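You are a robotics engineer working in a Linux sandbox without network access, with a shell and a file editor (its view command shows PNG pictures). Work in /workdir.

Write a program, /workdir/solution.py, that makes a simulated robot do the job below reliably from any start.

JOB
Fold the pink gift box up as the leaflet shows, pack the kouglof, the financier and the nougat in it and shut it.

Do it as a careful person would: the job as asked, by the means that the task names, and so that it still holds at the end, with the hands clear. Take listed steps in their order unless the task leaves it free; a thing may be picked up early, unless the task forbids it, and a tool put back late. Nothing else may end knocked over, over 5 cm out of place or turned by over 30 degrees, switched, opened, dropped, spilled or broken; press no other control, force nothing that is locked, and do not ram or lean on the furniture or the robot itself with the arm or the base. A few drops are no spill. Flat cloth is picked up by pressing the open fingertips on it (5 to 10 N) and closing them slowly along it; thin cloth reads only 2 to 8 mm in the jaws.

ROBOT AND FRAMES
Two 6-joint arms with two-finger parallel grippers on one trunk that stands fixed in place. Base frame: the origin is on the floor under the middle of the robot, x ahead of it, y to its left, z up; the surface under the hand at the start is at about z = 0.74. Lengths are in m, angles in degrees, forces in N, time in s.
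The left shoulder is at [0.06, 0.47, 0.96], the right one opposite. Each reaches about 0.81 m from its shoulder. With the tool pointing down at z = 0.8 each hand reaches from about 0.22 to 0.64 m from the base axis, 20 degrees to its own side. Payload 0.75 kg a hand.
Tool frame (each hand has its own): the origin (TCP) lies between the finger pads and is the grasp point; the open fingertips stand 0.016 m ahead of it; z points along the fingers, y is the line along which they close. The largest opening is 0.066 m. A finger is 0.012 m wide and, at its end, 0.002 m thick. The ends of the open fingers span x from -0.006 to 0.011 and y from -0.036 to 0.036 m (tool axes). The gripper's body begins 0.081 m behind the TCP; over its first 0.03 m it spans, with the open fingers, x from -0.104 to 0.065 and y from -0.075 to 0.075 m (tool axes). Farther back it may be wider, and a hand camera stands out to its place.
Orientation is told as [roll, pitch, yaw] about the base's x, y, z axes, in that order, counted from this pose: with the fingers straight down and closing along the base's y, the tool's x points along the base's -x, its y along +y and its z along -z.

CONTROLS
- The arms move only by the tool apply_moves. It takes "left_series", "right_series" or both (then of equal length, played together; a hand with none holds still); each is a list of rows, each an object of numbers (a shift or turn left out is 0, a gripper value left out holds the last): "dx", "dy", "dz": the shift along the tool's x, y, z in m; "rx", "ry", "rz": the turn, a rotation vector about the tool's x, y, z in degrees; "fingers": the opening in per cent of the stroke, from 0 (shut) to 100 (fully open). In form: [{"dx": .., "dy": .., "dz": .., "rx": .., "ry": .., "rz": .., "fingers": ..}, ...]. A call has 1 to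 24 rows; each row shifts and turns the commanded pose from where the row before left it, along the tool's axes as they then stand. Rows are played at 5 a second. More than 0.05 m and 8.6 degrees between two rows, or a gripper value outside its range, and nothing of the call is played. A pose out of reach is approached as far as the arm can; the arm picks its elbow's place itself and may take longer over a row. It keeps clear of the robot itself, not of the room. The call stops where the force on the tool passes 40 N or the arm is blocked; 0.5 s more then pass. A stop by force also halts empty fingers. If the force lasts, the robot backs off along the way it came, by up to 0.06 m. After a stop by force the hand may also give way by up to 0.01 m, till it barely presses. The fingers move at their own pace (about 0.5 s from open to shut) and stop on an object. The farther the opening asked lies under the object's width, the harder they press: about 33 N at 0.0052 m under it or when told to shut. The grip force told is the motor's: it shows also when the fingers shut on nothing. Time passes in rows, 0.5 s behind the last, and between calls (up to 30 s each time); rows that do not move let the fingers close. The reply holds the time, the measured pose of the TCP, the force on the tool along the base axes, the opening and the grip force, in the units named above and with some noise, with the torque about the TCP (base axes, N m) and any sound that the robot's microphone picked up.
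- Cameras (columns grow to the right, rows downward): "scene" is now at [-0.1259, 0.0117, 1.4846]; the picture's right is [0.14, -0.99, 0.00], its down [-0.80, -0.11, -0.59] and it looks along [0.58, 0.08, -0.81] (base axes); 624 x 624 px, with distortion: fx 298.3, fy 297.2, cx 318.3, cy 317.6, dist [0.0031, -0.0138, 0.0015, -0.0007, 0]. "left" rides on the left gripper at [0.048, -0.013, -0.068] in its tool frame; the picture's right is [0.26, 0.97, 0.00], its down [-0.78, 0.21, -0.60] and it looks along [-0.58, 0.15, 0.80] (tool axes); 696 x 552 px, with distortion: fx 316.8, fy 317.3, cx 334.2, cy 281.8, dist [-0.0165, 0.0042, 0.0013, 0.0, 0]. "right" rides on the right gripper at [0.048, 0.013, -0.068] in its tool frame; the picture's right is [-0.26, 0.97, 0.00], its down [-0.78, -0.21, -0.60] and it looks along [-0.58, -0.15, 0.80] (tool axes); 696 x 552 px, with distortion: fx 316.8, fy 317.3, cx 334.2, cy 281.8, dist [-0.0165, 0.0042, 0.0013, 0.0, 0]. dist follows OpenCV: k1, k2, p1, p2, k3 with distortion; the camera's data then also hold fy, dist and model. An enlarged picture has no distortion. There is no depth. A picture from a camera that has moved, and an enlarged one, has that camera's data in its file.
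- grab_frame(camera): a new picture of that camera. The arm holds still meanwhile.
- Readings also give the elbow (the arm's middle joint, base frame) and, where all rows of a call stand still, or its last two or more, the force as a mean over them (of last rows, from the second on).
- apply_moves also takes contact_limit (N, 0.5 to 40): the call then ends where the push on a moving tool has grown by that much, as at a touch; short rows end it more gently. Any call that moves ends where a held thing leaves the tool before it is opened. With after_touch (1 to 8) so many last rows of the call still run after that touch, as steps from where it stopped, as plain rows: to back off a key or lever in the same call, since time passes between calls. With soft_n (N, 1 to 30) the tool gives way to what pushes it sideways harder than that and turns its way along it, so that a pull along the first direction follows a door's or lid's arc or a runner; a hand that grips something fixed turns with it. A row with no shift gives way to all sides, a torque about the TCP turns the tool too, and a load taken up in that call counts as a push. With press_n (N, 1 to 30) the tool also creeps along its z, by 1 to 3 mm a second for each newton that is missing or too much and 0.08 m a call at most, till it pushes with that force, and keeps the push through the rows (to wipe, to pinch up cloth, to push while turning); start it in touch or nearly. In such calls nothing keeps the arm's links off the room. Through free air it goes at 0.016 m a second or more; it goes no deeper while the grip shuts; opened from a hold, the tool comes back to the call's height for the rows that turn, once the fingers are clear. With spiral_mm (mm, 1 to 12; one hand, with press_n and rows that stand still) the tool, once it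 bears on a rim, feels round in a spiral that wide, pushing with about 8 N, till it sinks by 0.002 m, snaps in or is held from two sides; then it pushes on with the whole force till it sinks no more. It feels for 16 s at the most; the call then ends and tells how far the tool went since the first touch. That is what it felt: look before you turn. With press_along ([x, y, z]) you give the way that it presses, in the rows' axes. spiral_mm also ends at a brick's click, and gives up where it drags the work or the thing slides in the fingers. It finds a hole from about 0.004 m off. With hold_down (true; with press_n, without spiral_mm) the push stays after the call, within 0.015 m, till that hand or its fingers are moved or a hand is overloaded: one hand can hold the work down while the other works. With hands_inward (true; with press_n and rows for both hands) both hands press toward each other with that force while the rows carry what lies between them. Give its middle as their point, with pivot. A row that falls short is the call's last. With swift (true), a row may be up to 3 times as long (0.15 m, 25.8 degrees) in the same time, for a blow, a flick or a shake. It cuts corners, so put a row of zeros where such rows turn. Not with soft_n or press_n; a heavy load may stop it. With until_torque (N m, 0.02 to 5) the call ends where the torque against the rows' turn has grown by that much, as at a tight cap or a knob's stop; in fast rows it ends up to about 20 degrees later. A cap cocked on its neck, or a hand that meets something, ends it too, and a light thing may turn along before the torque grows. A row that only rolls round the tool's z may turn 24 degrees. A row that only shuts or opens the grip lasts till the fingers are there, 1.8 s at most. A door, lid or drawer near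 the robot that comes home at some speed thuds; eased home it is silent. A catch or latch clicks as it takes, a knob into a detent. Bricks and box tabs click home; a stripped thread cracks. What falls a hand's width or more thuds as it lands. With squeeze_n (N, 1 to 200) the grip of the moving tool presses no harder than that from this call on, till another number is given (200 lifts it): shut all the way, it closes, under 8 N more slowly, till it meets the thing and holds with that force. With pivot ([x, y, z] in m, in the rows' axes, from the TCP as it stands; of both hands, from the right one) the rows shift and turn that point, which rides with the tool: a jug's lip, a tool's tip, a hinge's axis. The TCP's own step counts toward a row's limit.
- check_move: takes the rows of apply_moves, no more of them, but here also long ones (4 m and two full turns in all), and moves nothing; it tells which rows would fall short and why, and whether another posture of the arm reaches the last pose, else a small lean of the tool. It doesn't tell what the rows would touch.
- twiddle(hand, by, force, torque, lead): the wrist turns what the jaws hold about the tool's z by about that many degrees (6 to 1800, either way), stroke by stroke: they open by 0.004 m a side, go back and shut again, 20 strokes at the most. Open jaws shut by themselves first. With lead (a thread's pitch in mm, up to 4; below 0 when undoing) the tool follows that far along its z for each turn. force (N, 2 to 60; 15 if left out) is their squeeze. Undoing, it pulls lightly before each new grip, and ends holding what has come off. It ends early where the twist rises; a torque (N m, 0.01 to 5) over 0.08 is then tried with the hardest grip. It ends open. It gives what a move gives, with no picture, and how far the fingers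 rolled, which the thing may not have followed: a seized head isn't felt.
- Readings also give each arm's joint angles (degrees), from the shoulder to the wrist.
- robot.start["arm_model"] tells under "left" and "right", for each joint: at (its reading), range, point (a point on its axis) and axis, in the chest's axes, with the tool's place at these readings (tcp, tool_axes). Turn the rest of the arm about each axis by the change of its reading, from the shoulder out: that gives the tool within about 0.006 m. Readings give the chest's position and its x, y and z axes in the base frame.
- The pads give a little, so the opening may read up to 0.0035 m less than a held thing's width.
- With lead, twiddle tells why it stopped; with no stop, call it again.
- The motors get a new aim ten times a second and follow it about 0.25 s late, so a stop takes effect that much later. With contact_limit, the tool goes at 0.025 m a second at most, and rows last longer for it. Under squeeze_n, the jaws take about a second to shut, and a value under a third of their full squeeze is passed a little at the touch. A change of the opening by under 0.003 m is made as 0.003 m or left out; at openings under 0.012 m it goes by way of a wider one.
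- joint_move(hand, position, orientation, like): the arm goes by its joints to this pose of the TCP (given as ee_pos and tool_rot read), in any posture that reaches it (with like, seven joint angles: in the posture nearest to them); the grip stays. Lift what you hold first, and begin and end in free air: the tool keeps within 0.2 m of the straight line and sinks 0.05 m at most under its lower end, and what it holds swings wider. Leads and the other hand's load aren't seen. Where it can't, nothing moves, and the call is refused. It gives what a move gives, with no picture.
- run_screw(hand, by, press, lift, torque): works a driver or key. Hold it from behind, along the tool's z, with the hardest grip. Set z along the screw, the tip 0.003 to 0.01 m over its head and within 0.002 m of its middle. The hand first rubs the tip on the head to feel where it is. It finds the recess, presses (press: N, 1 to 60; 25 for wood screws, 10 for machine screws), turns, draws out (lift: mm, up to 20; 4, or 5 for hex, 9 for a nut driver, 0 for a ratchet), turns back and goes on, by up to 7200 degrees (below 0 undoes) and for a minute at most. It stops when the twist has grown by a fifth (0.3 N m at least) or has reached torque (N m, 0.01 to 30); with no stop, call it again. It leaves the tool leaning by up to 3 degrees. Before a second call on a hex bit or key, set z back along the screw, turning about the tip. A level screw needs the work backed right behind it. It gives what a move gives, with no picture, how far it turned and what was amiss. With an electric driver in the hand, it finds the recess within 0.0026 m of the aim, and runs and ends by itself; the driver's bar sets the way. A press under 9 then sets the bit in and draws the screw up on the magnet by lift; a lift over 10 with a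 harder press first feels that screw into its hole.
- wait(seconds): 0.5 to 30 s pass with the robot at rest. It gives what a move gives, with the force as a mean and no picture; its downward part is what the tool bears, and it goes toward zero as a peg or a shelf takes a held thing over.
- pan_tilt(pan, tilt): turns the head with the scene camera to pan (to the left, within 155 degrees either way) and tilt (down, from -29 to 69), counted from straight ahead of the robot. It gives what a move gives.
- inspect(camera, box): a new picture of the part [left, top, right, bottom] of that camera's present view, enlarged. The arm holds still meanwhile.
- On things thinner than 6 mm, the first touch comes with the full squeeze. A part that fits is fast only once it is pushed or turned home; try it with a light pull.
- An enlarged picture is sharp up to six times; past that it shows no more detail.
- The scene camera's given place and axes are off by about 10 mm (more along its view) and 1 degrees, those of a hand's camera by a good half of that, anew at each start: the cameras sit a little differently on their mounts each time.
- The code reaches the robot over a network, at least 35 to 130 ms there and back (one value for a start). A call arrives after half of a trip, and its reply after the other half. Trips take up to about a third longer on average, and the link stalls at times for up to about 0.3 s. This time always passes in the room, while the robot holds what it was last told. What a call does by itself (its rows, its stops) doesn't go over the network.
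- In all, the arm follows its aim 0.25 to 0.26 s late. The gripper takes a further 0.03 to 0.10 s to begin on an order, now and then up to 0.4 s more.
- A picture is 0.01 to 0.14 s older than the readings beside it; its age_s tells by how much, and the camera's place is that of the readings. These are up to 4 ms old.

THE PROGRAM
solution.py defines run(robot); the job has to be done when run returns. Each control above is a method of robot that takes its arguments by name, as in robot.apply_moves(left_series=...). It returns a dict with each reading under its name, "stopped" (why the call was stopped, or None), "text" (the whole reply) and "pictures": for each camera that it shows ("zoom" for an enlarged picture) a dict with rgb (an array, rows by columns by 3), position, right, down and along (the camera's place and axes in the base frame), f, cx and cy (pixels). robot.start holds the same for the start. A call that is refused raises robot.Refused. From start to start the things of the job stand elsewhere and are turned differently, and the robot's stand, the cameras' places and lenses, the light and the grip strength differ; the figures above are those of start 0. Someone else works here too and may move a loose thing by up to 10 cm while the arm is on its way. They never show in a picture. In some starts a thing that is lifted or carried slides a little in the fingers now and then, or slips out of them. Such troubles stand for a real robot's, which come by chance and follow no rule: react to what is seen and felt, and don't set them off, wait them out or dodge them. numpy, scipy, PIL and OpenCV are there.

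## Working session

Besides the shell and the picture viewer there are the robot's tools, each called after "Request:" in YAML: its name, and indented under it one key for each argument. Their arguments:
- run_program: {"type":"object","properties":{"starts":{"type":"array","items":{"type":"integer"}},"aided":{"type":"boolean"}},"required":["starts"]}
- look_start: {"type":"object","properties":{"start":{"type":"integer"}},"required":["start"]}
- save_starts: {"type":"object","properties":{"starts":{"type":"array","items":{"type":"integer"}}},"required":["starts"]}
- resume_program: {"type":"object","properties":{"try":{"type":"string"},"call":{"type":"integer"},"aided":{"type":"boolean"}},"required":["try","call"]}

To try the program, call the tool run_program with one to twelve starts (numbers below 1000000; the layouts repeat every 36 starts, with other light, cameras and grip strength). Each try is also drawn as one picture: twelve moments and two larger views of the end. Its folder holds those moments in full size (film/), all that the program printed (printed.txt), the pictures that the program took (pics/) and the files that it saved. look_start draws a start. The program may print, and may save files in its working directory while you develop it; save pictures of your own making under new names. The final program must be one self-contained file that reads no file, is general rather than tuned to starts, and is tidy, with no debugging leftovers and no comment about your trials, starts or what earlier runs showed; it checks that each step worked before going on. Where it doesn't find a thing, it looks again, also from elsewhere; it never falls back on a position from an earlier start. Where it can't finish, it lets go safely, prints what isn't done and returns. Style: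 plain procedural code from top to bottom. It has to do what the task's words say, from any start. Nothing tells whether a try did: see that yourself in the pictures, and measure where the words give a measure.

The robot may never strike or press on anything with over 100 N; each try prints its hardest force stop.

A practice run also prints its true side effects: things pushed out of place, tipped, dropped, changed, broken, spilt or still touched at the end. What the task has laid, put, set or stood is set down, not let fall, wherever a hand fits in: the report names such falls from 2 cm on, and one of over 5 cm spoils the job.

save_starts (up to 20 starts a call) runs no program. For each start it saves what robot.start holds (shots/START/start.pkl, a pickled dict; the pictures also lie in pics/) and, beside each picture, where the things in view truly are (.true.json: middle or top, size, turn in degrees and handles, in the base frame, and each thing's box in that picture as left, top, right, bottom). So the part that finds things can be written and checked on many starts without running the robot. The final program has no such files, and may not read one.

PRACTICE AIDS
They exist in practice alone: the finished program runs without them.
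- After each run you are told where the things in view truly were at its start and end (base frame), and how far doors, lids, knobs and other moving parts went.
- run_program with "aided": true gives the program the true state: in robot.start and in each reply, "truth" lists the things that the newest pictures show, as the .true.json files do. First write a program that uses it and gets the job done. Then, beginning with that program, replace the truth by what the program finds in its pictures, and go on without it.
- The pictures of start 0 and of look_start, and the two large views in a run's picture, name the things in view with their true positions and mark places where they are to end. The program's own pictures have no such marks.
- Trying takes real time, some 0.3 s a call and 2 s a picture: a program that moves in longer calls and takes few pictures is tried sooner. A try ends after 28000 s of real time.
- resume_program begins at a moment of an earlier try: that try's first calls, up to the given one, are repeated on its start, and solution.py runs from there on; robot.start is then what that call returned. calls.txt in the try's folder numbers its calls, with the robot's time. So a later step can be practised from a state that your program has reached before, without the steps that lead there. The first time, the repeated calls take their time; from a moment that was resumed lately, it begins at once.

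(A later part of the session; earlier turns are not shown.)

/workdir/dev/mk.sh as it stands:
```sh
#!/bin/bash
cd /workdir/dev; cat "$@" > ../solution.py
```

```bash
cd /workdir/src; cat cz_room.py cy_station.py dbg.py mk.sh exn.py t.sh
```

```text
# ---------------------------------------------------------------- room for the hands

HAND_BLOCKS = np.array([((-34, -75, -116), (27, 75, -97)), ((-108, -21, -151), (-34, 21, -112)),
                        ((28, -23, -100), (66, 23, -60)), ((-35, -35, -250), (35, 35, -116)),
                        ((-25, -30, -97), (22, 30, -60))], float)
HAND_POINTS = np.concatenate([list(itertools.product(*[np.linspace(a, b, 2 + int((b - a) / 22)) for a, b in zip(*block)]))
                              for block in HAND_BLOCKS] + [[(0, 0, -depth) for depth in range(20, 60, 10)]])
PLATFORM = vec(170, 833)  # the front and the top of the robot's stand


def panel_points(number, panel, spacing=9):
    outline = panel.outline[:, :2].astype(np.float32)
    grid = itertools.product(*[np.arange(low + 4, high, spacing) for low, high in zip(outline.min(0), outline.max(0))])
    inside = [(u, v, CARD / 2) for u, v in grid if cv2.pointPolygonTest(outline, (float(u), float(v)), False) > 0]
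    return np.array(inside + list(BORDER_POINT[BORDER_PANEL == number]))


PANEL_POINTS = {name: panel_points(number, panel) for number, (name, panel) in enumerate(PANELS.items())}


def box_points(folds=None, ignore=()):
    placed = placements({**state.box, **(folds or {})})
    return np.concatenate([PANEL_POINTS[name] @ axes.T + shift for name, (axes, shift) in placed.items()
                           if name not in ignore])


def hand_points(pose):
    return pose[0] + HAND_POINTS @ pose[1].T


def distance_to_hand(waypoint, points, tips=0):
    """How near the points come to the hand, leaving out the fingers' last `tips` mm."""
    local = (points - waypoint.pose[0]) @ waypoint.pose[1]
    local = local[np.sum((local + 120 * Z) ** 2, axis=1) < 170 ** 2]
    depth, opening = -local[:, 2], OPEN if waypoint.opening is None else waypoint.opening
    taper = np.clip(depth, 0, 71)
    fingers = np.column_stack([np.abs(local[:, 0] + taper / 20) - TIP_HALF_WIDTH - 0.31 * taper,
                               np.abs(np.abs(local[:, 1]) - opening / 2 - 1 - taper / 5) - 1 - taper / 5,
                               np.maximum(tips - depth, depth - 97)])
    outside = np.concatenate([np.maximum(HAND_BLOCKS[:4, :1] - local, local - HAND_BLOCKS[:4, 1:]), [fingers]])
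    return np.min(np.linalg.norm(np.maximum(outside, 0), axis=2) + np.minimum(outside.max(2), 0), initial=40)


def distance_to_cake(waypoint, points):
    """How near the points come to a cake in the fingers."""
    if not state.carrying:
        return np.inf
    apart = points - waypoint.pose[0]
    return np.maximum(np.hypot(*apart.T[:2]) - 34, np.abs(apart[:, 2] - 7) - 12).min()


def margins(hand, waypoint, cloud, tips, apart=True):
    """What is left to the joints' limits and to all that the hand might hit; 15 is ample."""
    q = np.nan_to_num(inverse(hand, waypoint.pose) - state.arms[hand].offset, nan=-200)
    body = commanded = hand_points(waypoint.pose)
    if waypoint.push.any():
        commanded = hand_points(forward(hand, q + state.arms[hand].offset + deflection(hand, q, waypoint.push)))
    commanded = np.r_[commanded, waypoint.pose[0] + np.outer((-0.5, 0.5), waypoint.pose[1][:, 1]) * (waypoint.opening or 0)]
    other = hand_points(state.arms["left" if hand == "right" else "right"].aim)
    joints = np.minimum(q - JOINT_LOW, JOINT_HIGH - q) * (1, 2, 1, 1, 1, 1)
    joints[2] = min(joints[2], (UPPER_ARM + FOREARM) * (1 - cos((q[2] - ELBOW_SET) / 2)))
    room = np.r_[joints,
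                 np.maximum(commanded[:, 0] - PLATFORM[0], commanded[:, 2] - PLATFORM[1]).min() - 12,
                 body[:, 2].min() - TABLE - 5,
                 distance_to_hand(waypoint, state.obstacles, tips) - 6]
    return np.r_[room, distance_to_hand(waypoint, other) - 12 if apart else 40,
                 min(distance_to_hand(waypoint, cloud, tips) * 1.2, distance_to_cake(waypoint, cloud))]


def strain(hand, waypoints, cloud, tips=22, moved=()):
    """Zero for waypoints with ample room; it grows as they come near a limit or a thing.

    If the box goes along with the last waypoints, `moved` holds its points for each of them.
    """
    clouds = [cloud] * (len(waypoints) - len(moved)) + list(moved)
    least = np.min([margins(hand, waypoint, points, tips, points is cloud)
                    for waypoint, points in zip(waypoints, clouds)], axis=0)
    jumps = np.diff([inverse(hand, waypoint.pose) for waypoint in waypoints], axis=0)
    return (np.sum(np.maximum(15 - least, 0) ** 2)
            + 1000 * (np.any(least[:6] < (0, 0, 0, 40, 6, 0)) or np.any(np.abs(jumps) > 140)))


def easiest(hand, plan, *choices, ignore=(), folds=None, way=()):
    """The choices for which plan(*choices) gives the waypoints with the most room; earlier ones are preferred.

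    If the box goes along with the last waypoints, `way` holds its place for each of them.
    """
    cloud, moved = box_points(folds, ignore), [box_points(dict(zip(("x", "y", "yaw"), stop)), ignore) for stop in way]
    options, best = list(itertools.product(*choices)), (np.inf, None)
    for rank, option in enumerate(options):
        toll = 8 * rank / len(options) + 40 * ((hand, plan.__qualname__, option) in state.bad_choices)
        if toll < best[0]:
            best = min(best, (toll + strain(hand, plan(*option), cloud, moved=moved), option))
    state.choices.append((hand, plan.__qualname__, best[1]))
    return best[1]


def travel(hand, goal):
    """Go to a waypoint through free air, over or around whatever is in the way."""
    anchor(hand)
    state.arms[hand].sag = np.zeros(6)
    start, cloud, routes = here(hand), box_points(), []
    for rise, toward, bow in ((0, 0, 0), (0, 40, 0), (0, 0, 60), (0, 0, 120), (40, 0, 0), (40, 0, 100), (50, 50, 0),
                              (100, 0, 0), (100, 100, 0), (150, 60, 0), (170, 170, 0), (230, 0, 0)):
        top = max(start.pose[0][2], goal.pose[0][2]) + rise
        way = [key(k.pose[0] + Z * (top - k.pose[0][2]) * (rise > 0) + vec(-0.3, 0.4 * HANDS[hand], 0) * toward
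                   * (k.pose[0][0] > 300), k.pose[1], goal.opening) for k in (start, goal)]
        if bow:
            point, axes = forward(hand, np.nan_to_num(inverse(hand, way[0].pose) + inverse(hand, way[1].pose)) / 2)
            way.insert(1, key((point[0] - bow, point[1], top), axes, goal.opening))
        if all(reachable(hand, k.pose) for k in (*way, goal)):
            rows = [row for a, b in zip([start] + way, way + [goal]) for row in joint_rows(hand, a, b)] or [goal]
            routes.append((strain(hand, rows, cloud, 0) + 2 * len(rows), len(routes), rows))
    if not routes:
        raise Trouble("the %s arm does not reach %s" % (hand, np.round(goal.pose[0])))
    play({hand: min(routes)[2]})


# ---------------------------------------------------------------- room for the box

def place(box=None):
    return vec(*[(box or state.box)[name] for name in ("x", "y", "yaw")])


def spread_of(change):
    """How far a change of place moves the box's ends."""
    return np.hypot(*change[:2]) + 2.5 * abs(change[2])


def laid_out(places, points):
    """Where points of the box frame lie for each place of the box; all points are complex numbers."""
    places = np.asarray(places)
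    return points * np.exp(1j * np.radians(places[:, 2:])) + places @ [[1], [1j], [0]]


def overreach(places, point, reach):
    """For each place, by how much a point of the box lies beyond `reach` from the right shoulder."""
    return np.maximum(abs(laid_out(places, point)[:, 0] - shoulder("right") @ (1, 1j, 0)) - reach, 0)


def clearances(places):
    """For each place, how far the low parts of the box would be from the other things."""
    points = border({**state.box, "x": 0, "y": 0, "yaw": 0}, 2000 * Z)[0][::2]
    moved = laid_out(places, points[points[:, 2] < TABLE + 28] @ (1, 1j, 0))
    things = np.r_[state.fixtures, state.dish]
    ground = cKDTree(things[things[:, 2] < TABLE + 10, :2])
    return np.minimum(ground.query(np.dstack([moved.real, moved.imag]), distance_upper_bound=30)[0].min(1), 30)


def station(wish, weights, brink=65, reach=np.inf):
    """The place (x, y, yaw) nearest to the wished one at which the box lies clear of the other things.

    Its middle keeps `brink` behind where the blank first lay, since the table may end there, and its
    right back corner keeps within `reach` of the right shoulder.  Places where a step has failed are avoided.
    """
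    changes = np.array(list(itertools.product(range(-50, 61, 10), range(-80, 221, 10), range(-15, 16, 5))))
    places = wish + changes
    costs = (np.linalg.norm(changes * weights, axis=1) + 30 * np.maximum(16 - clearances(places), 0)
             + 5 * np.maximum(min(wish[0], state.front_edge + brink) - places[:, 0], 0)
             + 6 * overreach(places, 135 + 90j, reach))
    for failed in state.bad_places:
        costs += 150 * (spread_of((places - failed).T) < 45)
    return places[np.argmin(costs)]


def route(goal):
    """Places along a short way from the box's present place to `goal` that passes the other things.

    The box's right end stays where the right hand can follow it.
    """
    start, routes = place(), []
    least = min(14, clearances([start])[0])
    for dx, dy, share in itertools.product((0, -25, 25, -50, 50), (0, -25, 25, -50, 50, 90), (0.5, 0.1, 0.9)):
        via = start + (goal - start) * (0.5, 0.5, share) + (dx, dy, 0)
        middle = np.clip(round(12 * spread_of(via - start) / (spread_of(via - start) + spread_of(goal - via) + 1)), 1, 11)
        way = np.r_[np.linspace(start, via, middle + 1), np.linspace(via, goal, 13 - middle)[1:]]
        room = clearances(way)
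        cost = (np.hypot(dx, dy) + 20 * abs(share - 0.5)
                + np.sum(15 * np.maximum(least - room, 0) + 1.5 * np.maximum(25 - room, 0))
                + 2 * np.sum(overreach(way, 150, 670)) + np.sum(np.maximum(315 - laid_out(way, 150).real, 0)))
        routes.append((cost, len(routes), way))
    return min(routes)[2]


def carried(waypoint, way, newtons=0, follow=1):
    """The waypoints of a hand that moves with the box along a way, pressing it on the table with some force.

    The hand makes the share `follow` of the box's turn.
    """
    start, track = place(), [waypoint]
    for stop in way:
        point = vec(*stop[:2], 0) + turn(Z, stop[2] - start[2]) @ (waypoint.pose[0] - (*start[:2], 0))
        onward = point - track[-1].pose[0]
        track.append(key(point, turn(Z, follow * (stop[2] - start[2])) @ waypoint.pose[1], waypoint.opening,
                         newtons * (0.48 * onward / (np.linalg.norm(onward) + 1e-3) - Z)))
    return track[1:]


# ---- development aids
import pickle, base64, zlib, time, traceback, inspect as _inspect
np.set_printoptions(linewidth=200, suppress=True, precision=1)
D = SimpleNamespace(n=0, log=[], views=[], truth={}, last=[], t0=time.time(), shown={}, off=None, stack=[], trace=set(), cheat=False, lines=[], part=0, dry=False, tb=None)
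def say(*a): D.lines.append('%4d %s' % (D.n, ' '.join(map(str, a))))
_print = print
def print(*a): say('PRINT', *a); _print('#%d' % D.n, *a)
_call = call
def call(name, **arguments):
    r = _call(name, **arguments); D.n += 1
    if r.get('pictures'):
        D.last = r.get('truth', [])
        for t in D.last: D.truth[t['name'].replace('pink gift box ', '')] = t
    if name == 'apply_moves':
        D.log.append((D.n, list(D.stack), [k[:-7] for k in arguments if k.endswith('_series')], {h: (a.command, a.aim, a.push, a.way.copy(), a.sag.copy(), a.offset.copy(), a.opening) for h, a in state.arms.items()},
                      {k: v for k, v in r.items() if k not in ('pictures', 'truth', 'text')}))
    for l in r['text'].split('\n'):
        if 'heard' in l: say('   ', l[:120])
    if r.get('stopped'): say('    STOP', r['stopped'][:160])
    return r
_as_view = as_view
def as_view(picture, camera):
    p = {**picture, 'rgb': cv2.imencode('.jpg', picture['rgb'][..., ::-1], [cv2.IMWRITE_JPEG_QUALITY, 96, cv2.IMWRITE_JPEG_SAMPLING_FACTOR, cv2.IMWRITE_JPEG_SAMPLING_FACTOR_444])[1]}
    D.views.append((D.n, camera, p, {k: x for k, x in state.reading.items() if k not in ('pictures', 'truth', 'text')}, dict(getattr(state, 'box', {})), D.last, dict(state.mounts), {h: a.offset for h, a in state.arms.items()}))
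    return _as_view(picture, camera)
def dump():
    pickle.dump((D.log, D.views), open('log%02d.pkl' % D.part, 'wb')); D.part += 1; D.log, D.views = [], []
    open('trace.txt', 'w').write('\n'.join(D.lines) + '\n')
def mark(name):
    s = {k: v for k, v in vars(state).items() if k not in ('robot', 'reading', 'shots')}
    if 'overview' in s: s['overview'] = SimpleNamespace(**{**vars(s['overview']), 'rgb': np.zeros((624, 1, 1), 'u1'), 'colours': None})
    open('mark_%s.txt' % name, 'w').write(base64.b64encode(zlib.compress(pickle.dumps((D.n, s, D.off, name)))).decode())
    say('MARK', name, 'call', D.n, 'clock', state.reading.get('clock'), 'real %.0f' % (time.time() - D.t0))
def restore(robot):
    text = RESUME if RESUME != 1 else RESUMES[min(RESUMES, key=lambda t: abs(t - (robot.start.get('clock') or robot.wait(seconds=0.5)['clock'])))]
    D.n, s, D.off, name = pickle.loads(zlib.decompress(base64.b64decode(text)))
    state.locked = set(); state.standing = set(); vars(state).update(wish=None, bad_places=[], choices=[], bad_choices=[]); vars(state).update(s); [vars(a).setdefault('held_at',0) for a in state.arms.values()]; state.robot = robot; state.shots = []; state.reading = robot.start
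    if 'left_ee_pos' not in robot.start: call('wait', seconds=0.5)
    return name
NAMES = {'front wall': 'front', 'back wall': 'back', 'tuck flap': 'flap'}
for _s in ('left', 'right'): NAMES.update({_s + ' outer wall': _s + ' outer', _s + ' wall top': _s + ' top', _s + ' inner wall': _s + ' inner', _s + ' lid wing': _s + ' wing'})
def truth_box(last=None, box=None):
    b = dict(box if box is not None else state.box); last = D.last if last is None else last
    for t in last:
        n = t['name'].replace('pink gift box ', '')
        if n == 'pink gift box': b['x'], b['y'], b['yaw'], b['tilt'] = t['centre'][0] * 1000, t['centre'][1] * 1000, t['yaw'], t['tilt']
        if 'now' in t and NAMES.get(n, n) in PANELS: b[NAMES.get(n, n)] = t['now']
    return b
def abbr(h): return ''.join(w[0] for w in h.split()) if ' ' in h else h
def short(b):
    ch = [h for h in HINGES if abs(D.shown.get(h, 0) - b[h]) > 2.5]; D.shown.update({h: b[h] for h in ch})
    return '(%.0f %.0f %.0f%s) ' % (b['x'], b['y'], b['yaw'], ' tilt %s' % b['tilt'] if b.get('tilt') else '') + ' '.join('%s %.0f' % (abbr(h), b[h]) for h in ch)
def tips():
    B = turn(Z, state.box['yaw']); out = []
    for h, a in state.arms.items():
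        if a.aim[0][2] < TABLE + 230:
            p = actual(h)[0]; f = lambda v: '%.0f %.0f %.0f' % tuple(B.T @ v)
            out.append('%s[%s e %s F %s g%.0f]' % (h[0], f(p - at(0, 0, 0)), f(p - a.aim[0]), f(force(h)), gap(h)))
    return ' '.join(out)
def peek(tag):
    if D.truth: close_up(np.vstack(corners(state.box)), 40); D.tb = truth_box(box=D.tb)
    say('   ', tag, short(D.tb) if D.truth else '', tips())
_support = support
def support(v, b): state.support = _support(v, b); return state.support
_look = look
def look(loose=None, *alt, **o):
    _look(loose, *alt, **o); b = state.box
    if not D.truth: return say('    look', short(b), 'q %.2f' % state.support)
    t = D.tb = truth_box(box=D.tb)
    if D.off is None: D.off = place() - place(t)
    e = place() - place(t) - D.off
    fresh = truth_box(box={})
    bad = [h for h in HINGES if h in fresh and abs(b[h] - t[h]) > (5 if h in (loose or ()) else 9)]
    if loose or bad or spread_of(e) > 7 or state.support < 0.7:
        say('    look', short(t), '| q %.2f' % state.support, 'E %s' % e if spread_of(e) > 7 else '', *['%s %.0f!%.0f' % (abbr(h), b[h], t[h]) for h in bad])
    if D.cheat:
        b.update({h: t[h] for h in bad if abs(b[h] - t[h]) > 10})
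        if spread_of(e) > 18: b.update(zip(('x', 'y', 'yaw'), place(t) + D.off))
MN = ['q1', 'q2', 'q3', 'q4', 'q5', 'q6', 'plat', 'table', 'things', 'other', 'box']
def note(hand, what, keys, cloud, tips, limit, moved=()):
    m = np.min([margins(hand, k, c, tips, c is cloud) for k, c in zip(keys, [cloud] * (len(keys) - len(moved)) + list(moved))], axis=0)
    bad = ' '.join('%s %.0f' % (n, v) for n, v in zip(MN, m) if v < limit)
    if bad: say('    plan', hand[0], what, '|', bad)
_easiest = easiest
def easiest(hand, plan, *choices, **o):
    best = _easiest(hand, plan, *choices, **o); keys = plan(*best); cloud = box_points(o.get('folds'), o.get('ignore', ()))
    note(hand, str(best).replace(' ', ''), keys, cloud, 22, 5, [box_points(dict(zip(("x", "y", "yaw"), s)), o.get('ignore', ())) for s in o.get('way', ())])
    return best
_play = play
def play(paths, **o):
    caller = _inspect.stack(0)[1].function
    if caller == 'travel':
        for h, rows in paths.items(): note(h, 'travel', rows, box_points(), 0, -1)
    _play(paths, **o)
    if caller == 'move' and D.stack and D.stack[-1] in D.trace and _inspect.stack(0)[2].function == D.stack[-1]: (wall(next(iter(paths)), 'L') if D.stack[-1] in ('crease_top', 'roll_over', 'click_home') else 0, D.stack[-1] in ('crease_top', 'roll_over', 'click_home')) [1] or peek('L%d' % (_inspect.stack(0)[2].lineno - globals()['_' + D.stack[-1]].__code__.co_firstlineno))
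_rest = rest
def rest(seconds): _rest(seconds); D.dry or peek('peak')
def wrapped(name):
    f = globals()['_' + name] = globals()[name]
    def g(*a, **k):
        D.dry or D.stack or mark('c%d' % D.n) or D.lines.pop()
        say('  ' * len(D.stack) + name, *[np.round(x) if isinstance(x, np.ndarray) else x for x in a[:3] if isinstance(x, (str, int, np.ndarray))]); D.stack.append(name)
        try: return f(*a, **k)
        finally: D.stack.pop()
    globals()[name] = g
for _n in 'calibrate slide carry tip_up lift_lid overfold_back fold_front fold_ear raise_side square_back crease_top roll_over click_home bend_wing pinch_wing bend_flap pack shut_lid press_lid withdraw'.split(): wrapped(_n)
_press = press
def press(hand, *a): _press(hand, *a); say('    pressed', tips())
_grip = grip
def grip(hand, n): _grip(hand, n); say('    grip', tips())
_find_cake = find_cake
def find_cake(name):
    c = _find_cake(name); t = D.truth.get(name)
    say('    cake', name, 'q %.2f' % c.quality, np.round(c.foot[:2]), c.yaw, t and (t['centre'], t['yaw'], t['tilt'])); return c
STAGES = ['begin(robot)', 'get_ready()'] + [l.strip() for l in SOURCE_FOLD.strip().split('\n')] + ['pass', 'pack_cakes()', 'pass', 'shut_box()']
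def run(robot):
    try:
        first = 0
        if RESUME: restore(robot); first = state.stage
        if EXP:
            try: exec(EXP, globals())
            finally: _print('\n'.join(l[5:] for l in D.lines if 'MARK' not in l)[-QUIET:])
            return
        i, again = first, 0
        while i < min(len(STAGES), LAST):
            state.stage, state.robot = i, robot
            if i: say('==', i, STAGES[i]); D.dry or (mark('s%d' % i if not again else 'r%d' % i), dump())
            try: exec(STAGES[i], globals(), {'robot': robot}); i += 1
            except Trouble as trouble:
                if not 2 <= i <= 12 or again == 2 or D.dry: raise
                again += 1; i = 2; start_over(trouble)
        print('END', state.reading.get('clock'), 'real %.0f' % (time.time() - D.t0))
    except Trouble as trouble:
        print('NOT DONE stage', state.stage, trouble); D.dry or withdraw()
    except Exception:
        print(traceback.format_exc()[-700:])
    finally: D.dry or (mark('end'), dump())
LAST, EXP, QUIET = 99, None, 1
def wall(hand, tag=''):
    close_up(np.vstack(corners(state.box)), 40); t = D.tb = truth_box(box=D.tb); o, p, i = [t[hand + n] for n in (' outer', ' top', ' inner')]
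    say(tag, '%.1f %.1f %.1f' % (o, p, i), 'tab %.1f %.1f' % tuple(chain_point((58.1, o), (6.9, p), (58.3, i)) * (-1, 1) + (0, 1.5)), 'ears %.0f %.0f' % (t[hand + ' front ear'], t[hand + ' back ear']), re.search(hand[0] + r'\[.*?\]|$', tips())[0])
#!/bin/bash
# mk.sh [-f] | [-r RUNDIR MARK] [python statements]
cd /workdir/src
P="a_base.py b_see.py bz_things.py c_cal.py cy_station.py cz_room.py d_ops.py e_fold.py f_pack.py g_job.py"
if [ "$1" = "-f" ]; then cat $P > ../solution.py; python3 -m py_compile ../solution.py; exit; fi
R="RESUME = None"
if [ "$1" = "-r" ]; then d=$(ls -d /workdir/runs/$2* | head -1); R="RESUME = '$(cat $d/mark_$3.txt)'"; grep "MARK $3 " $d/trace.txt; shift 3; fi
{ cat $P; echo; echo "SOURCE_FOLD = '''$(sed -n '/^def fold_walls/,/^$/p' g_job.py | sed '1d')'''"; cat dbg.py; echo "$R"; echo "$@"; } > ../solution.py
python3 -m py_compile ../solution.py
"""exn.py file.py 'statements' RUN:CALL ... : one dev build that resumes from any of several marks"""
import sys,subprocess
f,st,*ms=sys.argv[1:]
d={}
for m in ms:
    run,c=m.split(':'); n=c.lstrip('c')
    if c[0]=='s': n=[l.split()[0] for l in open('/workdir/runs/%s/trace.txt'%run) if 'MARK %s '%c in l][0]
    else: c='c'+n
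    t=[float(l.split()[1]) for l in open('/workdir/runs/%s/calls.txt'%run) if l.split()[0]==n][0]
    d[t]=open('/workdir/runs/%s/mark_%s.txt'%(run,c)).read(); print(run,n,t)
code="RESUMES=%r\nRESUME=1\n"%d+("EXP=%r\n"%open(f).read() if f!='-' else '')+st
subprocess.run(['./mk.sh']); open('/workdir/solution.py','a').write(code+'\n')
#!/bin/bash
# t.sh RUN from to [width]
grep -v MARK /workdir/runs/$1/trace.txt | awk -v a=$2 -v b=$3 '$1>=a && $1<=b' | sed 's/  */ /g; s/stopped in row \([0-9]*\).*limit at/row \1/; s/(the readings.*//; s/; the commanded.*//' | cut -c1-${4:-150}
```

```bash
cd /workdir/src; ./mk.sh "D.trace={'shut_lid','press_lid'}; LAST=99"; cat /workdir/runs/114_start22/printed.txt | head -30; echo; cat /workdir/runs/114_start27/printed.txt | head; echo; cat /workdir/runs/114_start29/printed.txt | head; echo;  cat /workdir/runs/114_start20/printed.txt | head
```

```text
While lifting the lid: a move was stopped: stopped in row 1 (right hand): the force on the tool passed its limit at 40 N (the readings are from after the stop); the commanded pose is now the measured one.
While locking the right wall: the box has been moved.
The folding is taken up anew: locking the right wall did not work.
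The folding is taken up anew: folding the right front ear did not work.
Not done: folding the box, packing the cakes, shutting the box (a wall has fallen back).

While folding the right back ear: a move was stopped: stopped in row 3 (left hand): the force on the tool passed its limit at 43 N (the readings are from after the stop); the commanded pose is now the measured one.
While locking the right wall: a move was stopped: stopped in row 4 (right hand): the force on the tool passed its limit at 40 N (the readings are from after the stop); the commanded pose is now the measured one.
While packing the cakes: the cake has slipped out of the fingers.
While packing the cakes: the cake has slipped out of the fingers.
While packing the cakes: the nougat is not in sight.
Not done: packing the cakes, shutting the box (the nougat is not in sight).

While tucking the flap in: the box has been moved.
While tucking the flap in: the box has been moved.
While tucking the flap in: the box has been moved.
Not done: shutting the box (tucking the flap in did not work).

While locking the right wall: a move was stopped: stopped in row 10 (left hand): the force on the tool passed its limit at 40 N (the readings are from after the stop); the commanded pose is now the measured one.
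While locking the right wall: a move was stopped: stopped in row 10 (left hand): the force on the tool passed its limit at 40 N (the readings are from after the stop); the commanded pose is now the measured one.
While locking the right wall: a move was stopped: stopped in row 8 (right hand): the force on the tool passed its limit at 45 N (the readings are from after the stop); the commanded pose is now the measured one.
The folding is taken up anew: locking the right wall did not work.
The folding is taken up anew: locking the right wall did not work.
While packing the cakes: the cake has slipped out of the fingers.
The box is folded, packed and shut.
```

Request:
run_program:
  starts: [22,27,29,20,24]
  aided: true

```text
start 22: the program ran to its end; ended at 1319 s after 777 calls; force stops 0; side effects: none; picture: runs/115_start22/film.png
truly, at the start (base frame, m): pink gift box middle [0.271, 0.178, 0.741], turned -92.0 degrees; kouglof middle [0.317, -0.154, 0.755], turned -63.0 degrees; pink gift box inside top [0.275, 0.178, 0.743], turned -92.0 degrees; financier middle [0.389, -0.118, 0.753], turned -63.0 degrees; nougat middle [0.46, -0.081, 0.754], turned -63.0 degrees; gold cake dish middle [0.389, -0.118, 0.744], turned -63.0 degrees; pink gift box right inner wall middle [0.264, -0.023, 0.741], turned to 0.0 degrees (shut 90.0, open 0.0); pink gift box right wall top middle [0.265, 0.008, 0.741], turned to -0.0 degrees (shut 90.0, open 0.0); pink gift box right back ear middle [0.345, 0.048, 0.741], turned to 0.0 degrees (shut 90.0, open 0.0); pink gift box right outer wall middle [0.266, 0.041, 0.741], turned to -0.0 degrees (shut 90.0, open 0.0); pink gift box right lid wing middle [0.426, 0.054, 0.741], turned to 0.0 degrees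 (shut 90.0, open 0.0); pink gift box right front ear middle [0.187, 0.053, 0.741], turned to -0.0 degrees (shut 90.0, open 0.0); twine spool middle [0.315, -0.34, 0.757], turned -180.0 degrees; pink gift box front wall middle [0.191, 0.181, 0.741], turned to 0.0 degrees (shut 90.0, open 0.0); twine spool middle [0.435, -0.34, 0.757], turned -180.0 degrees; pink gift box back wall middle [0.351, 0.175, 0.741], turned to -0.0 degrees (shut 90.0, open 0.0)
truly, at the end (base frame, m): pink gift box middle [0.328, 0.111, 0.741], turned -86.0 degrees; twine spool middle [0.315, -0.34, 0.757], turned -180.0 degrees; pink gift box left wall top middle [0.321, 0.216, 0.8], turned to 88.6 degrees (shut 90.0, open 0.0); twine spool middle [0.435, -0.34, 0.757], turned -180.0 degrees; pink gift box left outer wall middle [0.32, 0.22, 0.771], turned to 89.5 degrees (shut 90.0, open 0.0); pink gift box left front ear middle [0.291, 0.214, 0.769], turned to 89.4 degrees (shut 90.0, open 0.0); pink gift box left inner wall middle [0.321, 0.213, 0.771], turned to 90.6 degrees (shut 90.0, open 0.0); pink gift box left lid wing middle [0.322, 0.205, 0.776], turned to 98.6 degrees (shut 90.0, open 0.0); slate platter middle [0.385, 0.62, 0.743], turned -90.0 degrees; pink gift box lid middle [0.328, 0.111, 0.797], turned to 91.4 degrees (shut 90.0, open 0.0); pink gift box front wall middle [0.276, 0.108, 0.77], turned to 89.1 degrees (shut 90.0, open 0.0); pink gift box tuck flap middle [0.279, 0.108, 0.769], turned to 88.2 degrees (shut 90.0, open 0.0); pink gift box back wall middle [0.379, 0.115, 0.771], turned to 91.3 degrees (shut 90.0, open 0.0); gold cake dish middle [0.389, -0.118, 0.744], turned -63.0 degrees
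truly, parts that move: pink gift box right inner wall turns from 90 (shut) to 0 (open) degrees: 0 at the start, 0 to 109.8 on the way, 90.5 at the end; pink gift box right wall top turns from 90 (shut) to 0 (open) degrees: -0 at the start, -0.6 to 93.6 on the way, 88.8 at the end; pink gift box right back ear turns from 90 (shut) to 0 (open) degrees: 0 at the start, -48.2 to 139.6 on the way, 89.5 at the end; pink gift box right outer wall turns from 90 (shut) to 0 (open) degrees: -0 at the start, -0.1 to 90.7 on the way, 89.5 at the end; pink gift box right lid wing turns from 90 (shut) to 0 (open) degrees: 0 at the start, -3 to 165.4 on the way, 98.3 at the end; pink gift box right front ear turns from 90 (shut) to 0 (open) degrees: -0 at the start, -17.9 to 152.1 on the way, 89.4 at the end; pink gift box front wall turns from 90 (shut) to 0 (open) degrees: 0 at the start, 0 to 144.3 on the way, 89.1 at the end; pink gift box back wall turns from 90 (shut) to 0 (open) degrees: -0 at the start, -0 to 151.9 on the way, 91.3 at the end
#777 END 1318.5 real 1540

start 27: the program ran to its end; ended at 1702 s after 980 calls; force stops 0; side effects: none; picture: runs/115_start27/film.png
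truly, at the start (base frame, m): pink gift box middle [0.339, 0.189, 0.741], turned -84.0 degrees; kouglof middle [0.433, -0.209, 0.755], turned -30.0 degrees; pink gift box inside top [0.343, 0.19, 0.743], turned -84.0 degrees; financier middle [0.473, -0.14, 0.753], turned -30.0 degrees; nougat middle [0.513, -0.07, 0.754], turned -30.0 degrees; pink gift box front wall middle [0.259, 0.18, 0.741], turned to 0.0 degrees (shut 90.0, open 0.0); pink gift box right inner wall middle [0.362, -0.011, 0.741], turned to 0.0 degrees (shut 90.0, open 0.0); pink gift box back wall middle [0.419, 0.199, 0.741], turned to -0.0 degrees (shut 90.0, open 0.0); pink gift box right front ear middle [0.275, 0.054, 0.741], turned to -0.0 degrees (shut 90.0, open 0.0); pink gift box right outer wall middle [0.355, 0.053, 0.741], turned to -0.0 degrees (shut 90.0, open 0.0); pink gift box right wall top middle [0.358, 0.021, 0.741], turned to -0.0 degrees (shut 90.0, open 0.0); gold cake dish middle [0.473, -0.14, 0.744], turned -30.0 degrees; pink gift box left front ear middle [0.246, 0.307, 0.741], turned to -0.0 degrees (shut 90.0, open 0.0); pink gift box left outer wall middle [0.324, 0.326, 0.741], turned to -0.0 degrees (shut 90.0, open 0.0); pink gift box right back ear middle [0.432, 0.072, 0.741], turned to 0.0 degrees (shut 90.0, open 0.0); pink gift box left back ear middle [0.403, 0.325, 0.741], turned to 0.0 degrees (shut 90.0, open 0.0)
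truly, at the end (base frame, m): pink gift box middle [0.325, 0.14, 0.741], turned -96.0 degrees; kouglof middle [0.433, -0.209, 0.755], turned -30.0 degrees; pink gift box inside top [0.329, 0.139, 0.743], turned -96.0 degrees; financier middle [0.473, -0.14, 0.753], turned -30.0 degrees; nougat middle [0.513, -0.07, 0.754], turned -30.0 degrees; pink gift box left inner wall middle [0.342, 0.324, 0.774], turned to 54.9 degrees (shut 90.0, open 0.0); pink gift box left lid wing middle [0.412, 0.25, 0.844], turned to -0.7 degrees (shut 90.0, open 0.0); pink gift box left wall top middle [0.341, 0.309, 0.749], turned to 1.5 degrees (shut 90.0, open 0.0); pink gift box left front ear middle [0.306, 0.252, 0.769], turned to 78.4 degrees (shut 90.0, open 0.0); pink gift box left outer wall middle [0.338, 0.277, 0.745], turned to 6.7 degrees (shut 90.0, open 0.0); twine spool middle [0.415, -0.34, 0.757], turned 180.0 degrees; pink gift box left back ear middle [0.366, 0.247, 0.77], turned to 76.5 degrees (shut 90.0, open 0.0); pink gift box tuck flap middle [0.428, 0.13, 0.913], turned to 18.5 degrees (shut 90.0, open 0.0); pink gift box lid middle [0.401, 0.133, 0.844], turned to -26.1 degrees (shut 90.0, open 0.0); pink gift box front wall middle [0.273, 0.145, 0.77], turned to 89.4 degrees (shut 90.0, open 0.0); twine spool middle [0.535, -0.34, 0.757], turned 180.0 degrees
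truly, parts that move: pink gift box front wall turns from 90 (shut) to 0 (open) degrees: 0 at the start, 0 to 149.4 on the way, 89.4 at the end; pink gift box right inner wall turns from 90 (shut) to 0 (open) degrees: 0 at the start, 0 to 109.4 on the way, 92.5 at the end; pink gift box back wall turns from 90 (shut) to 0 (open) degrees: -0 at the start, -0 to 154.8 on the way, 88.4 at the end; pink gift box right front ear turns from 90 (shut) to 0 (open) degrees: -0 at the start, -31.8 to 151.6 on the way, 89.4 at the end; pink gift box right outer wall turns from 90 (shut) to 0 (open) degrees: -0 at the start, -0.1 to 90.5 on the way, 89.5 at the end; pink gift box right wall top turns from 90 (shut) to 0 (open) degrees: -0 at the start, -0.5 to 94 on the way, 86.7 at the end; pink gift box left front ear turns from 90 (shut) to 0 (open) degrees: -0 at the start, -31.8 to 152 on the way, 78.4 at the end; pink gift box left outer wall turns from 90 (shut) to 0 (open) degrees: -0 at the start, -0.1 to 6.7 on the way, 6.7 at the end
#659 The folding is taken up anew: raising the left side did not work.
#821 The folding is taken up anew: raising the left side did not work.
#980 NOT DONE stage 9 raising the left side did not work

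start 29: the program ran to its end; ended at 1826 s after 1023 calls; force stops 1, the hardest at 40 N; side effects: none; picture: runs/115_start29/film.png
truly, at the start (base frame, m): pink gift box middle [0.286, 0.088, 0.741], turned -88.0 degrees; kouglof middle [0.42, -0.115, 0.755], turned 180.0 degrees; pink gift box inside top [0.29, 0.088, 0.743], turned -88.0 degrees; financier middle [0.419, -0.195, 0.753], turned 180.0 degrees; nougat middle [0.418, -0.275, 0.754], turned 180.0 degrees; gold cake dish middle [0.419, -0.195, 0.744], turned 180.0 degrees; pink gift box right inner wall middle [0.294, -0.113, 0.741], turned to 0.0 degrees (shut 90.0, open 0.0); pink gift box right wall top middle [0.293, -0.082, 0.741], turned to -0.0 degrees (shut 90.0, open 0.0); pink gift box right back ear middle [0.37, -0.036, 0.741], turned to 0.0 degrees (shut 90.0, open 0.0); pink gift box right outer wall middle [0.292, -0.05, 0.741], turned to -0.0 degrees (shut 90.0, open 0.0); pink gift box right lid wing middle [0.45, -0.024, 0.741], turned to 0.0 degrees (shut 90.0, open 0.0); pink gift box right front ear middle [0.212, -0.043, 0.741], turned to -0.0 degrees (shut 90.0, open 0.0); pink gift box front wall middle [0.206, 0.085, 0.741], turned to 0.0 degrees (shut 90.0, open 0.0); pink gift box back wall middle [0.367, 0.091, 0.741], turned to -0.0 degrees (shut 90.0, open 0.0); twine spool middle [0.315, -0.44, 0.757], turned 180.0 degrees; twine spool middle [0.435, -0.44, 0.757], turned 180.0 degrees
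truly, at the end (base frame, m): pink gift box middle [0.292, 0.104, 0.741], turned -87.0 degrees; kouglof middle [0.305, 0.105, 0.754], turned -142.0 degrees; pink gift box inside top [0.296, 0.104, 0.743], turned -87.0 degrees; financier middle [0.298, 0.168, 0.752], turned -158.0 degrees; nougat middle [0.312, 0.049, 0.753], turned -89.0 degrees; twine spool middle [0.315, -0.44, 0.757], turned 180.0 degrees; pink gift box left lid wing middle [0.308, 0.199, 0.844], turned to 96.2 degrees (shut 90.0, open 0.0); slate platter middle [0.385, 0.52, 0.743], turned -90.0 degrees; twine spool middle [0.435, -0.44, 0.757], turned 180.0 degrees; pink gift box left wall top middle [0.287, 0.209, 0.8], turned to 88.4 degrees (shut 90.0, open 0.0); pink gift box left outer wall middle [0.286, 0.212, 0.771], turned to 89.5 degrees (shut 90.0, open 0.0); pink gift box left inner wall middle [0.287, 0.205, 0.772], turned to 90.9 degrees (shut 90.0, open 0.0); pink gift box left front ear middle [0.258, 0.207, 0.769], turned to 89.4 degrees (shut 90.0, open 0.0); pink gift box tuck flap middle [0.299, 0.104, 0.906], turned to 57.5 degrees (shut 90.0, open 0.0); pink gift box lid middle [0.333, 0.106, 0.848], turned to 11.5 degrees (shut 90.0, open 0.0); gold cake dish middle [0.428, -0.194, 0.744], turned 176.0 degrees
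truly, parts that move: pink gift box right inner wall turns from 90 (shut) to 0 (open) degrees: 0 at the start, -26.7 to 110.6 on the way, 92.5 at the end; pink gift box right wall top turns from 90 (shut) to 0 (open) degrees: -0 at the start, -3.1 to 92.6 on the way, 86.8 at the end; pink gift box right back ear turns from 90 (shut) to 0 (open) degrees: 0 at the start, -50 to 141.3 on the way, 89.5 at the end; pink gift box right outer wall turns from 90 (shut) to 0 (open) degrees: -0 at the start, -0.1 to 94.4 on the way, 89.5 at the end; pink gift box right lid wing turns from 90 (shut) to 0 (open) degrees: 0 at the start, -1.9 to 163.7 on the way, 96.8 at the end; pink gift box right front ear turns from 90 (shut) to 0 (open) degrees: -0 at the start, -27.8 to 161.2 on the way, 89.4 at the end; pink gift box front wall turns from 90 (shut) to 0 (open) degrees: 0 at the start, 0 to 148.3 on the way, 90.3 at the end; pink gift box back wall turns from 90 (shut) to 0 (open) degrees: -0 at the start, -0 to 152.4 on the way, 90.3 at the end
#518 While locking the right wall: a move was stopped: stopped in row 2 (right hand): the force on the tool passed its limit at 40 N (the readings are from after the stop); the commanded pose is now the measured one.
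#1005 While tucking the flap in: the box is not in sight.
#1017 NOT DONE stage 16 the box is not in sight

start 20: the program ran to its end; ended at 1658 s after 983 calls; force stops 1, the hardest at 40 N; side effects: none; picture: runs/115_start20/film.png
truly, at the start (base frame, m): pink gift box middle [0.325, 0.149, 0.741], turned -92.0 degrees; kouglof middle [0.488, -0.146, 0.755], turned 94.0 degrees; pink gift box inside top [0.329, 0.149, 0.743], turned -92.0 degrees; financier middle [0.408, -0.152, 0.753], turned 94.0 degrees; nougat middle [0.328, -0.158, 0.754], turned 94.0 degrees; pink gift box back wall middle [0.406, 0.146, 0.741], turned to -0.0 degrees (shut 90.0, open 0.0); pink gift box lid middle [0.485, 0.143, 0.741], turned to -0.0 degrees (shut 90.0, open 0.0); pink gift box left back ear middle [0.409, 0.273, 0.741], turned to 0.0 degrees (shut 90.0, open 0.0); pink gift box left outer wall middle [0.331, 0.286, 0.741], turned to -0.0 degrees (shut 90.0, open 0.0); pink gift box front wall middle [0.245, 0.152, 0.741], turned to 0.0 degrees (shut 90.0, open 0.0); pink gift box left lid wing middle [0.489, 0.261, 0.741], turned to 0.0 degrees (shut 90.0, open 0.0); pink gift box right back ear middle [0.399, 0.019, 0.741], turned to 0.0 degrees (shut 90.0, open 0.0); pink gift box right outer wall middle [0.32, 0.012, 0.741], turned to -0.0 degrees (shut 90.0, open 0.0); pink gift box left wall top middle [0.332, 0.319, 0.741], turned to -0.0 degrees (shut 90.0, open 0.0); pink gift box right lid wing middle [0.48, 0.025, 0.741], turned to 0.0 degrees (shut 90.0, open 0.0); pink gift box tuck flap middle [0.56, 0.14, 0.741], turned to -0.0 degrees (shut 90.0, open 0.0)
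truly, at the end (base frame, m): pink gift box middle [0.32, 0.098, 0.741], turned -82.0 degrees; twine spool middle [0.415, -0.34, 0.757], turned 180.0 degrees; pink gift box left wall top middle [0.305, 0.203, 0.799], turned to 90.5 degrees (shut 90.0, open 0.0); pink gift box left outer wall middle [0.304, 0.206, 0.771], turned to 89.5 degrees (shut 90.0, open 0.0); pink gift box left inner wall middle [0.305, 0.199, 0.771], turned to 88.8 degrees (shut 90.0, open 0.0); pink gift box left front ear middle [0.276, 0.199, 0.769], turned to 89.4 degrees (shut 90.0, open 0.0); pink gift box left lid wing middle [0.307, 0.192, 0.776], turned to 96.9 degrees (shut 90.0, open 0.0); twine spool middle [0.535, -0.34, 0.757], turned 180.0 degrees; slate platter middle [0.485, 0.62, 0.743], turned -90.0 degrees; pink gift box lid middle [0.32, 0.099, 0.797], turned to 91.4 degrees (shut 90.0, open 0.0); gold cake dish middle [0.408, -0.152, 0.744], turned 94.0 degrees; pink gift box back wall middle [0.37, 0.106, 0.771], turned to 91.3 degrees (shut 90.0, open 0.0); pink gift box front wall middle [0.268, 0.091, 0.77], turned to 89.2 degrees (shut 90.0, open 0.0); pink gift box tuck flap middle [0.271, 0.092, 0.769], turned to 88.2 degrees (shut 90.0, open 0.0)
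truly, parts that move: pink gift box back wall turns from 90 (shut) to 0 (open) degrees: -0 at the start, -0 to 153.3 on the way, 91.3 at the end; pink gift box lid turns from 90 (shut) to 0 (open) degrees: -0 at the start, -48 to 91.4 on the way, 91.4 at the end; pink gift box left back ear turns from 90 (shut) to 0 (open) degrees: 0 at the start, -53.4 to 147 on the way, 89.5 at the end; pink gift box left outer wall turns from 90 (shut) to 0 (open) degrees: -0 at the start, -0.1 to 90.5 on the way, 89.5 at the end; pink gift box front wall turns from 90 (shut) to 0 (open) degrees: 0 at the start, 0 to 145.1 on the way, 89.2 at the end; pink gift box left lid wing turns from 90 (shut) to 0 (open) degrees: 0 at the start, 0 to 163.8 on the way, 96.9 at the end; pink gift box right back ear turns from 90 (shut) to 0 (open) degrees: 0 at the start, -53.4 to 144.7 on the way, 89.5 at the end; pink gift box right outer wall turns from 90 (shut) to 0 (open) degrees: -0 at the start, -0.1 to 90.5 on the way, 89.6 at the end
#185 While lifting the lid: a move was stopped: stopped in row 1 (right hand): the force on the tool passed its limit at 40 N (the readings are from after the stop); the commanded pose is now the measured one.
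#983 END 1658.2 real 1974

start 24: the program ran to its end; ended at 1810 s after 985 calls; force stops 0; side effects: none; picture: runs/115_start24/film.png
truly, at the start (base frame, m): pink gift box middle [0.268, 0.226, 0.741], turned -104.0 degrees; kouglof middle [0.431, -0.071, 0.755], turned 126.0 degrees; pink gift box inside top [0.272, 0.225, 0.743], turned -104.0 degrees; financier middle [0.366, -0.118, 0.753], turned 126.0 degrees; nougat middle [0.301, -0.164, 0.754], turned 126.0 degrees; pink gift box back wall middle [0.346, 0.206, 0.741], turned to -0.0 degrees (shut 90.0, open 0.0); gold cake dish middle [0.366, -0.118, 0.744], turned 126.0 degrees; pink gift box lid middle [0.423, 0.186, 0.741], turned to -0.0 degrees (shut 90.0, open 0.0); pink gift box left back ear middle [0.376, 0.329, 0.741], turned to 0.0 degrees (shut 90.0, open 0.0); pink gift box right inner wall middle [0.218, 0.031, 0.741], turned to 0.0 degrees (shut 90.0, open 0.0); pink gift box left lid wing middle [0.452, 0.3, 0.741], turned to 0.0 degrees (shut 90.0, open 0.0); pink gift box left outer wall middle [0.302, 0.359, 0.741], turned to -0.0 degrees (shut 90.0, open 0.0); pink gift box right wall top middle [0.226, 0.061, 0.741], turned to -0.0 degrees (shut 90.0, open 0.0); pink gift box right back ear middle [0.313, 0.083, 0.741], turned to 0.0 degrees (shut 90.0, open 0.0); pink gift box front wall middle [0.19, 0.246, 0.741], turned to 0.0 degrees (shut 90.0, open 0.0); pink gift box left wall top middle [0.31, 0.39, 0.741], turned to -0.0 degrees (shut 90.0, open 0.0)
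truly, at the end (base frame, m): pink gift box middle [0.292, 0.1, 0.741], turned -86.0 degrees; kouglof middle [0.302, 0.104, 0.754], turned 42.0 degrees; pink gift box inside top [0.296, 0.101, 0.743], turned -86.0 degrees; financier middle [0.296, 0.158, 0.752], turned -166.0 degrees; nougat middle [0.313, 0.049, 0.753], turned -86.0 degrees; twine spool middle [0.315, -0.34, 0.757], turned 180.0 degrees; pink gift box left lid wing middle [0.31, 0.197, 0.848], turned to 96.7 degrees (shut 90.0, open 0.0); pink gift box left wall top middle [0.284, 0.205, 0.8], turned to 88.8 degrees (shut 90.0, open 0.0); twine spool middle [0.435, -0.34, 0.757], turned 180.0 degrees; pink gift box left outer wall middle [0.283, 0.209, 0.771], turned to 89.5 degrees (shut 90.0, open 0.0); pink gift box left inner wall middle [0.284, 0.202, 0.771], turned to 90.5 degrees (shut 90.0, open 0.0); pink gift box left front ear middle [0.255, 0.203, 0.769], turned to 89.4 degrees (shut 90.0, open 0.0); slate platter middle [0.385, 0.62, 0.743], turned -90.0 degrees; pink gift box tuck flap middle [0.312, 0.102, 0.911], turned to 57.3 degrees (shut 90.0, open 0.0); pink gift box lid middle [0.339, 0.104, 0.849], turned to 4.4 degrees (shut 90.0, open 0.0); pink gift box back wall middle [0.343, 0.104, 0.771], turned to 90.4 degrees (shut 90.0, open 0.0)
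truly, parts that move: pink gift box back wall turns from 90 (shut) to 0 (open) degrees: -0 at the start, -0 to 154.4 on the way, 90.4 at the end; pink gift box lid turns from 90 (shut) to 0 (open) degrees: -0 at the start, -49.1 to 27.6 on the way, 4.4 at the end; pink gift box left back ear turns from 90 (shut) to 0 (open) degrees: 0 at the start, -57.2 to 138.8 on the way, 89.4 at the end; pink gift box right inner wall turns from 90 (shut) to 0 (open) degrees: 0 at the start, 0 to 108.5 on the way, 84.5 at the end; pink gift box left lid wing turns from 90 (shut) to 0 (open) degrees: 0 at the start, 0 to 164 on the way, 96.7 at the end; pink gift box left outer wall turns from 90 (shut) to 0 (open) degrees: -0 at the start, -0.1 to 90.5 on the way, 89.5 at the end; pink gift box right wall top turns from 90 (shut) to 0 (open) degrees: -0 at the start, -0.4 to 95 on the way, 94.7 at the end; pink gift box right back ear turns from 90 (shut) to 0 (open) degrees: 0 at the start, -57.2 to 141.2 on the way, 89.5 at the end
#431 The folding is taken up anew: folding the front wall did not work.
#969 While tucking the flap in: the box is not in sight.
#981 NOT DONE stage 16 the box is not in sight
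```

```bash
cd /workdir/src; grep -n "== 16" ../runs/115_start24/trace.txt ../runs/115_start29/trace.txt ../runs/115_start22/trace.txt ../runs/115_start20/trace.txt; ./t.sh 115_start24 890 990 190
```

```text
../runs/115_start24/trace.txt:196: 906 == 16 shut_box()
../runs/115_start29/trace.txt:209: 945 == 16 shut_box()
../runs/115_start22/trace.txt:150: 695 == 16 shut_box()
../runs/115_start20/trace.txt:176: 862 == 16 shut_box()
 891 peak (310 71 -47) r[162 -171 10 e -2 -0 0 F 1 3 2 g31]
 904 cake financier q 1.09 [276. 116.] 54 ([0.281, 0.118, 0.752], -127.0, 0)
 905 cake kouglof q 0.82 [312. 78.] 0 ([0.317, 0.08, 0.754], 81.0, 0)
 906 cake nougat q 1.08 [354. 46.] 45 ([0.358, 0.046, 0.753], -47.0, 0)
 906 == 15 pass
 906 == 16 shut_box()
 906 carry [335. 110. -85.]
 907 look (310 71 -47) | q 0.91 
 912 grip l[39 -52 30 e -1 -0 -2 F -0 -0 3 g2]
 930 pressed r[100 -18 61 e 0 -3 -3 F -1 -0 18 g0]
 931 bend_flap left
 938 STOP stopped in row 8 (left hand): the held thing left the tool
 941 peak (337 111 -85) lid -38 flap 91 rt 95 ri 84 l[12 116 141 e 2 5 6 F 0 1 6 g8] r[100 -18 61 e -1 -3 -3 F -2 1 12 g0]
 943 look (337 111 -85) lid -27 flap 52 | q 0.92 
 943 shut_lid
 952 L21 (337 111 -85) lid 12 flap 74 l[36 17 85 e -4 21 2 F 2 1 3 g60] r[100 -19 61 e -0 -4 -3 F -1 0 12 g0]
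 954 L22 (324 108 -82) lid 17 l[35 1 78 e -5 27 4 F 1 10 12 g66] r[98 -24 59 e -2 -9 -6 F -2 -2 11 g0]
 956 L23 (316 104 -83) l[37 -7 78 e -3 19 4 F 0 7 14 g66] r[141 -12 133 e -5 3 10 F -2 3 -2 g0]
 958 L25 (316 104 -83) l[38 -7 78 e -2 26 16 F -7 5 31 g66] r[141 -13 133 e -5 2 10 F -3 3 -3 g0]
 960 L26 (291 97 -84) lid 10 flap 62 l[42 -32 102 e 2 1 -1 F -0 0 -3 g66] r[142 -13 133 e -5 2 10 F -2 1 -2 g0]
 969 PRINT While tucking the flap in: the box is not in sight.
 969 withdraw
 976 look (292 100 -86) lid 4 flap 57 | q 0.72 E [34.7 4. 1.2] lid 70!4 flap 30!57 lw 68!97
 981 PRINT NOT DONE stage 16 the box is not in sight
 981 withdraw
```

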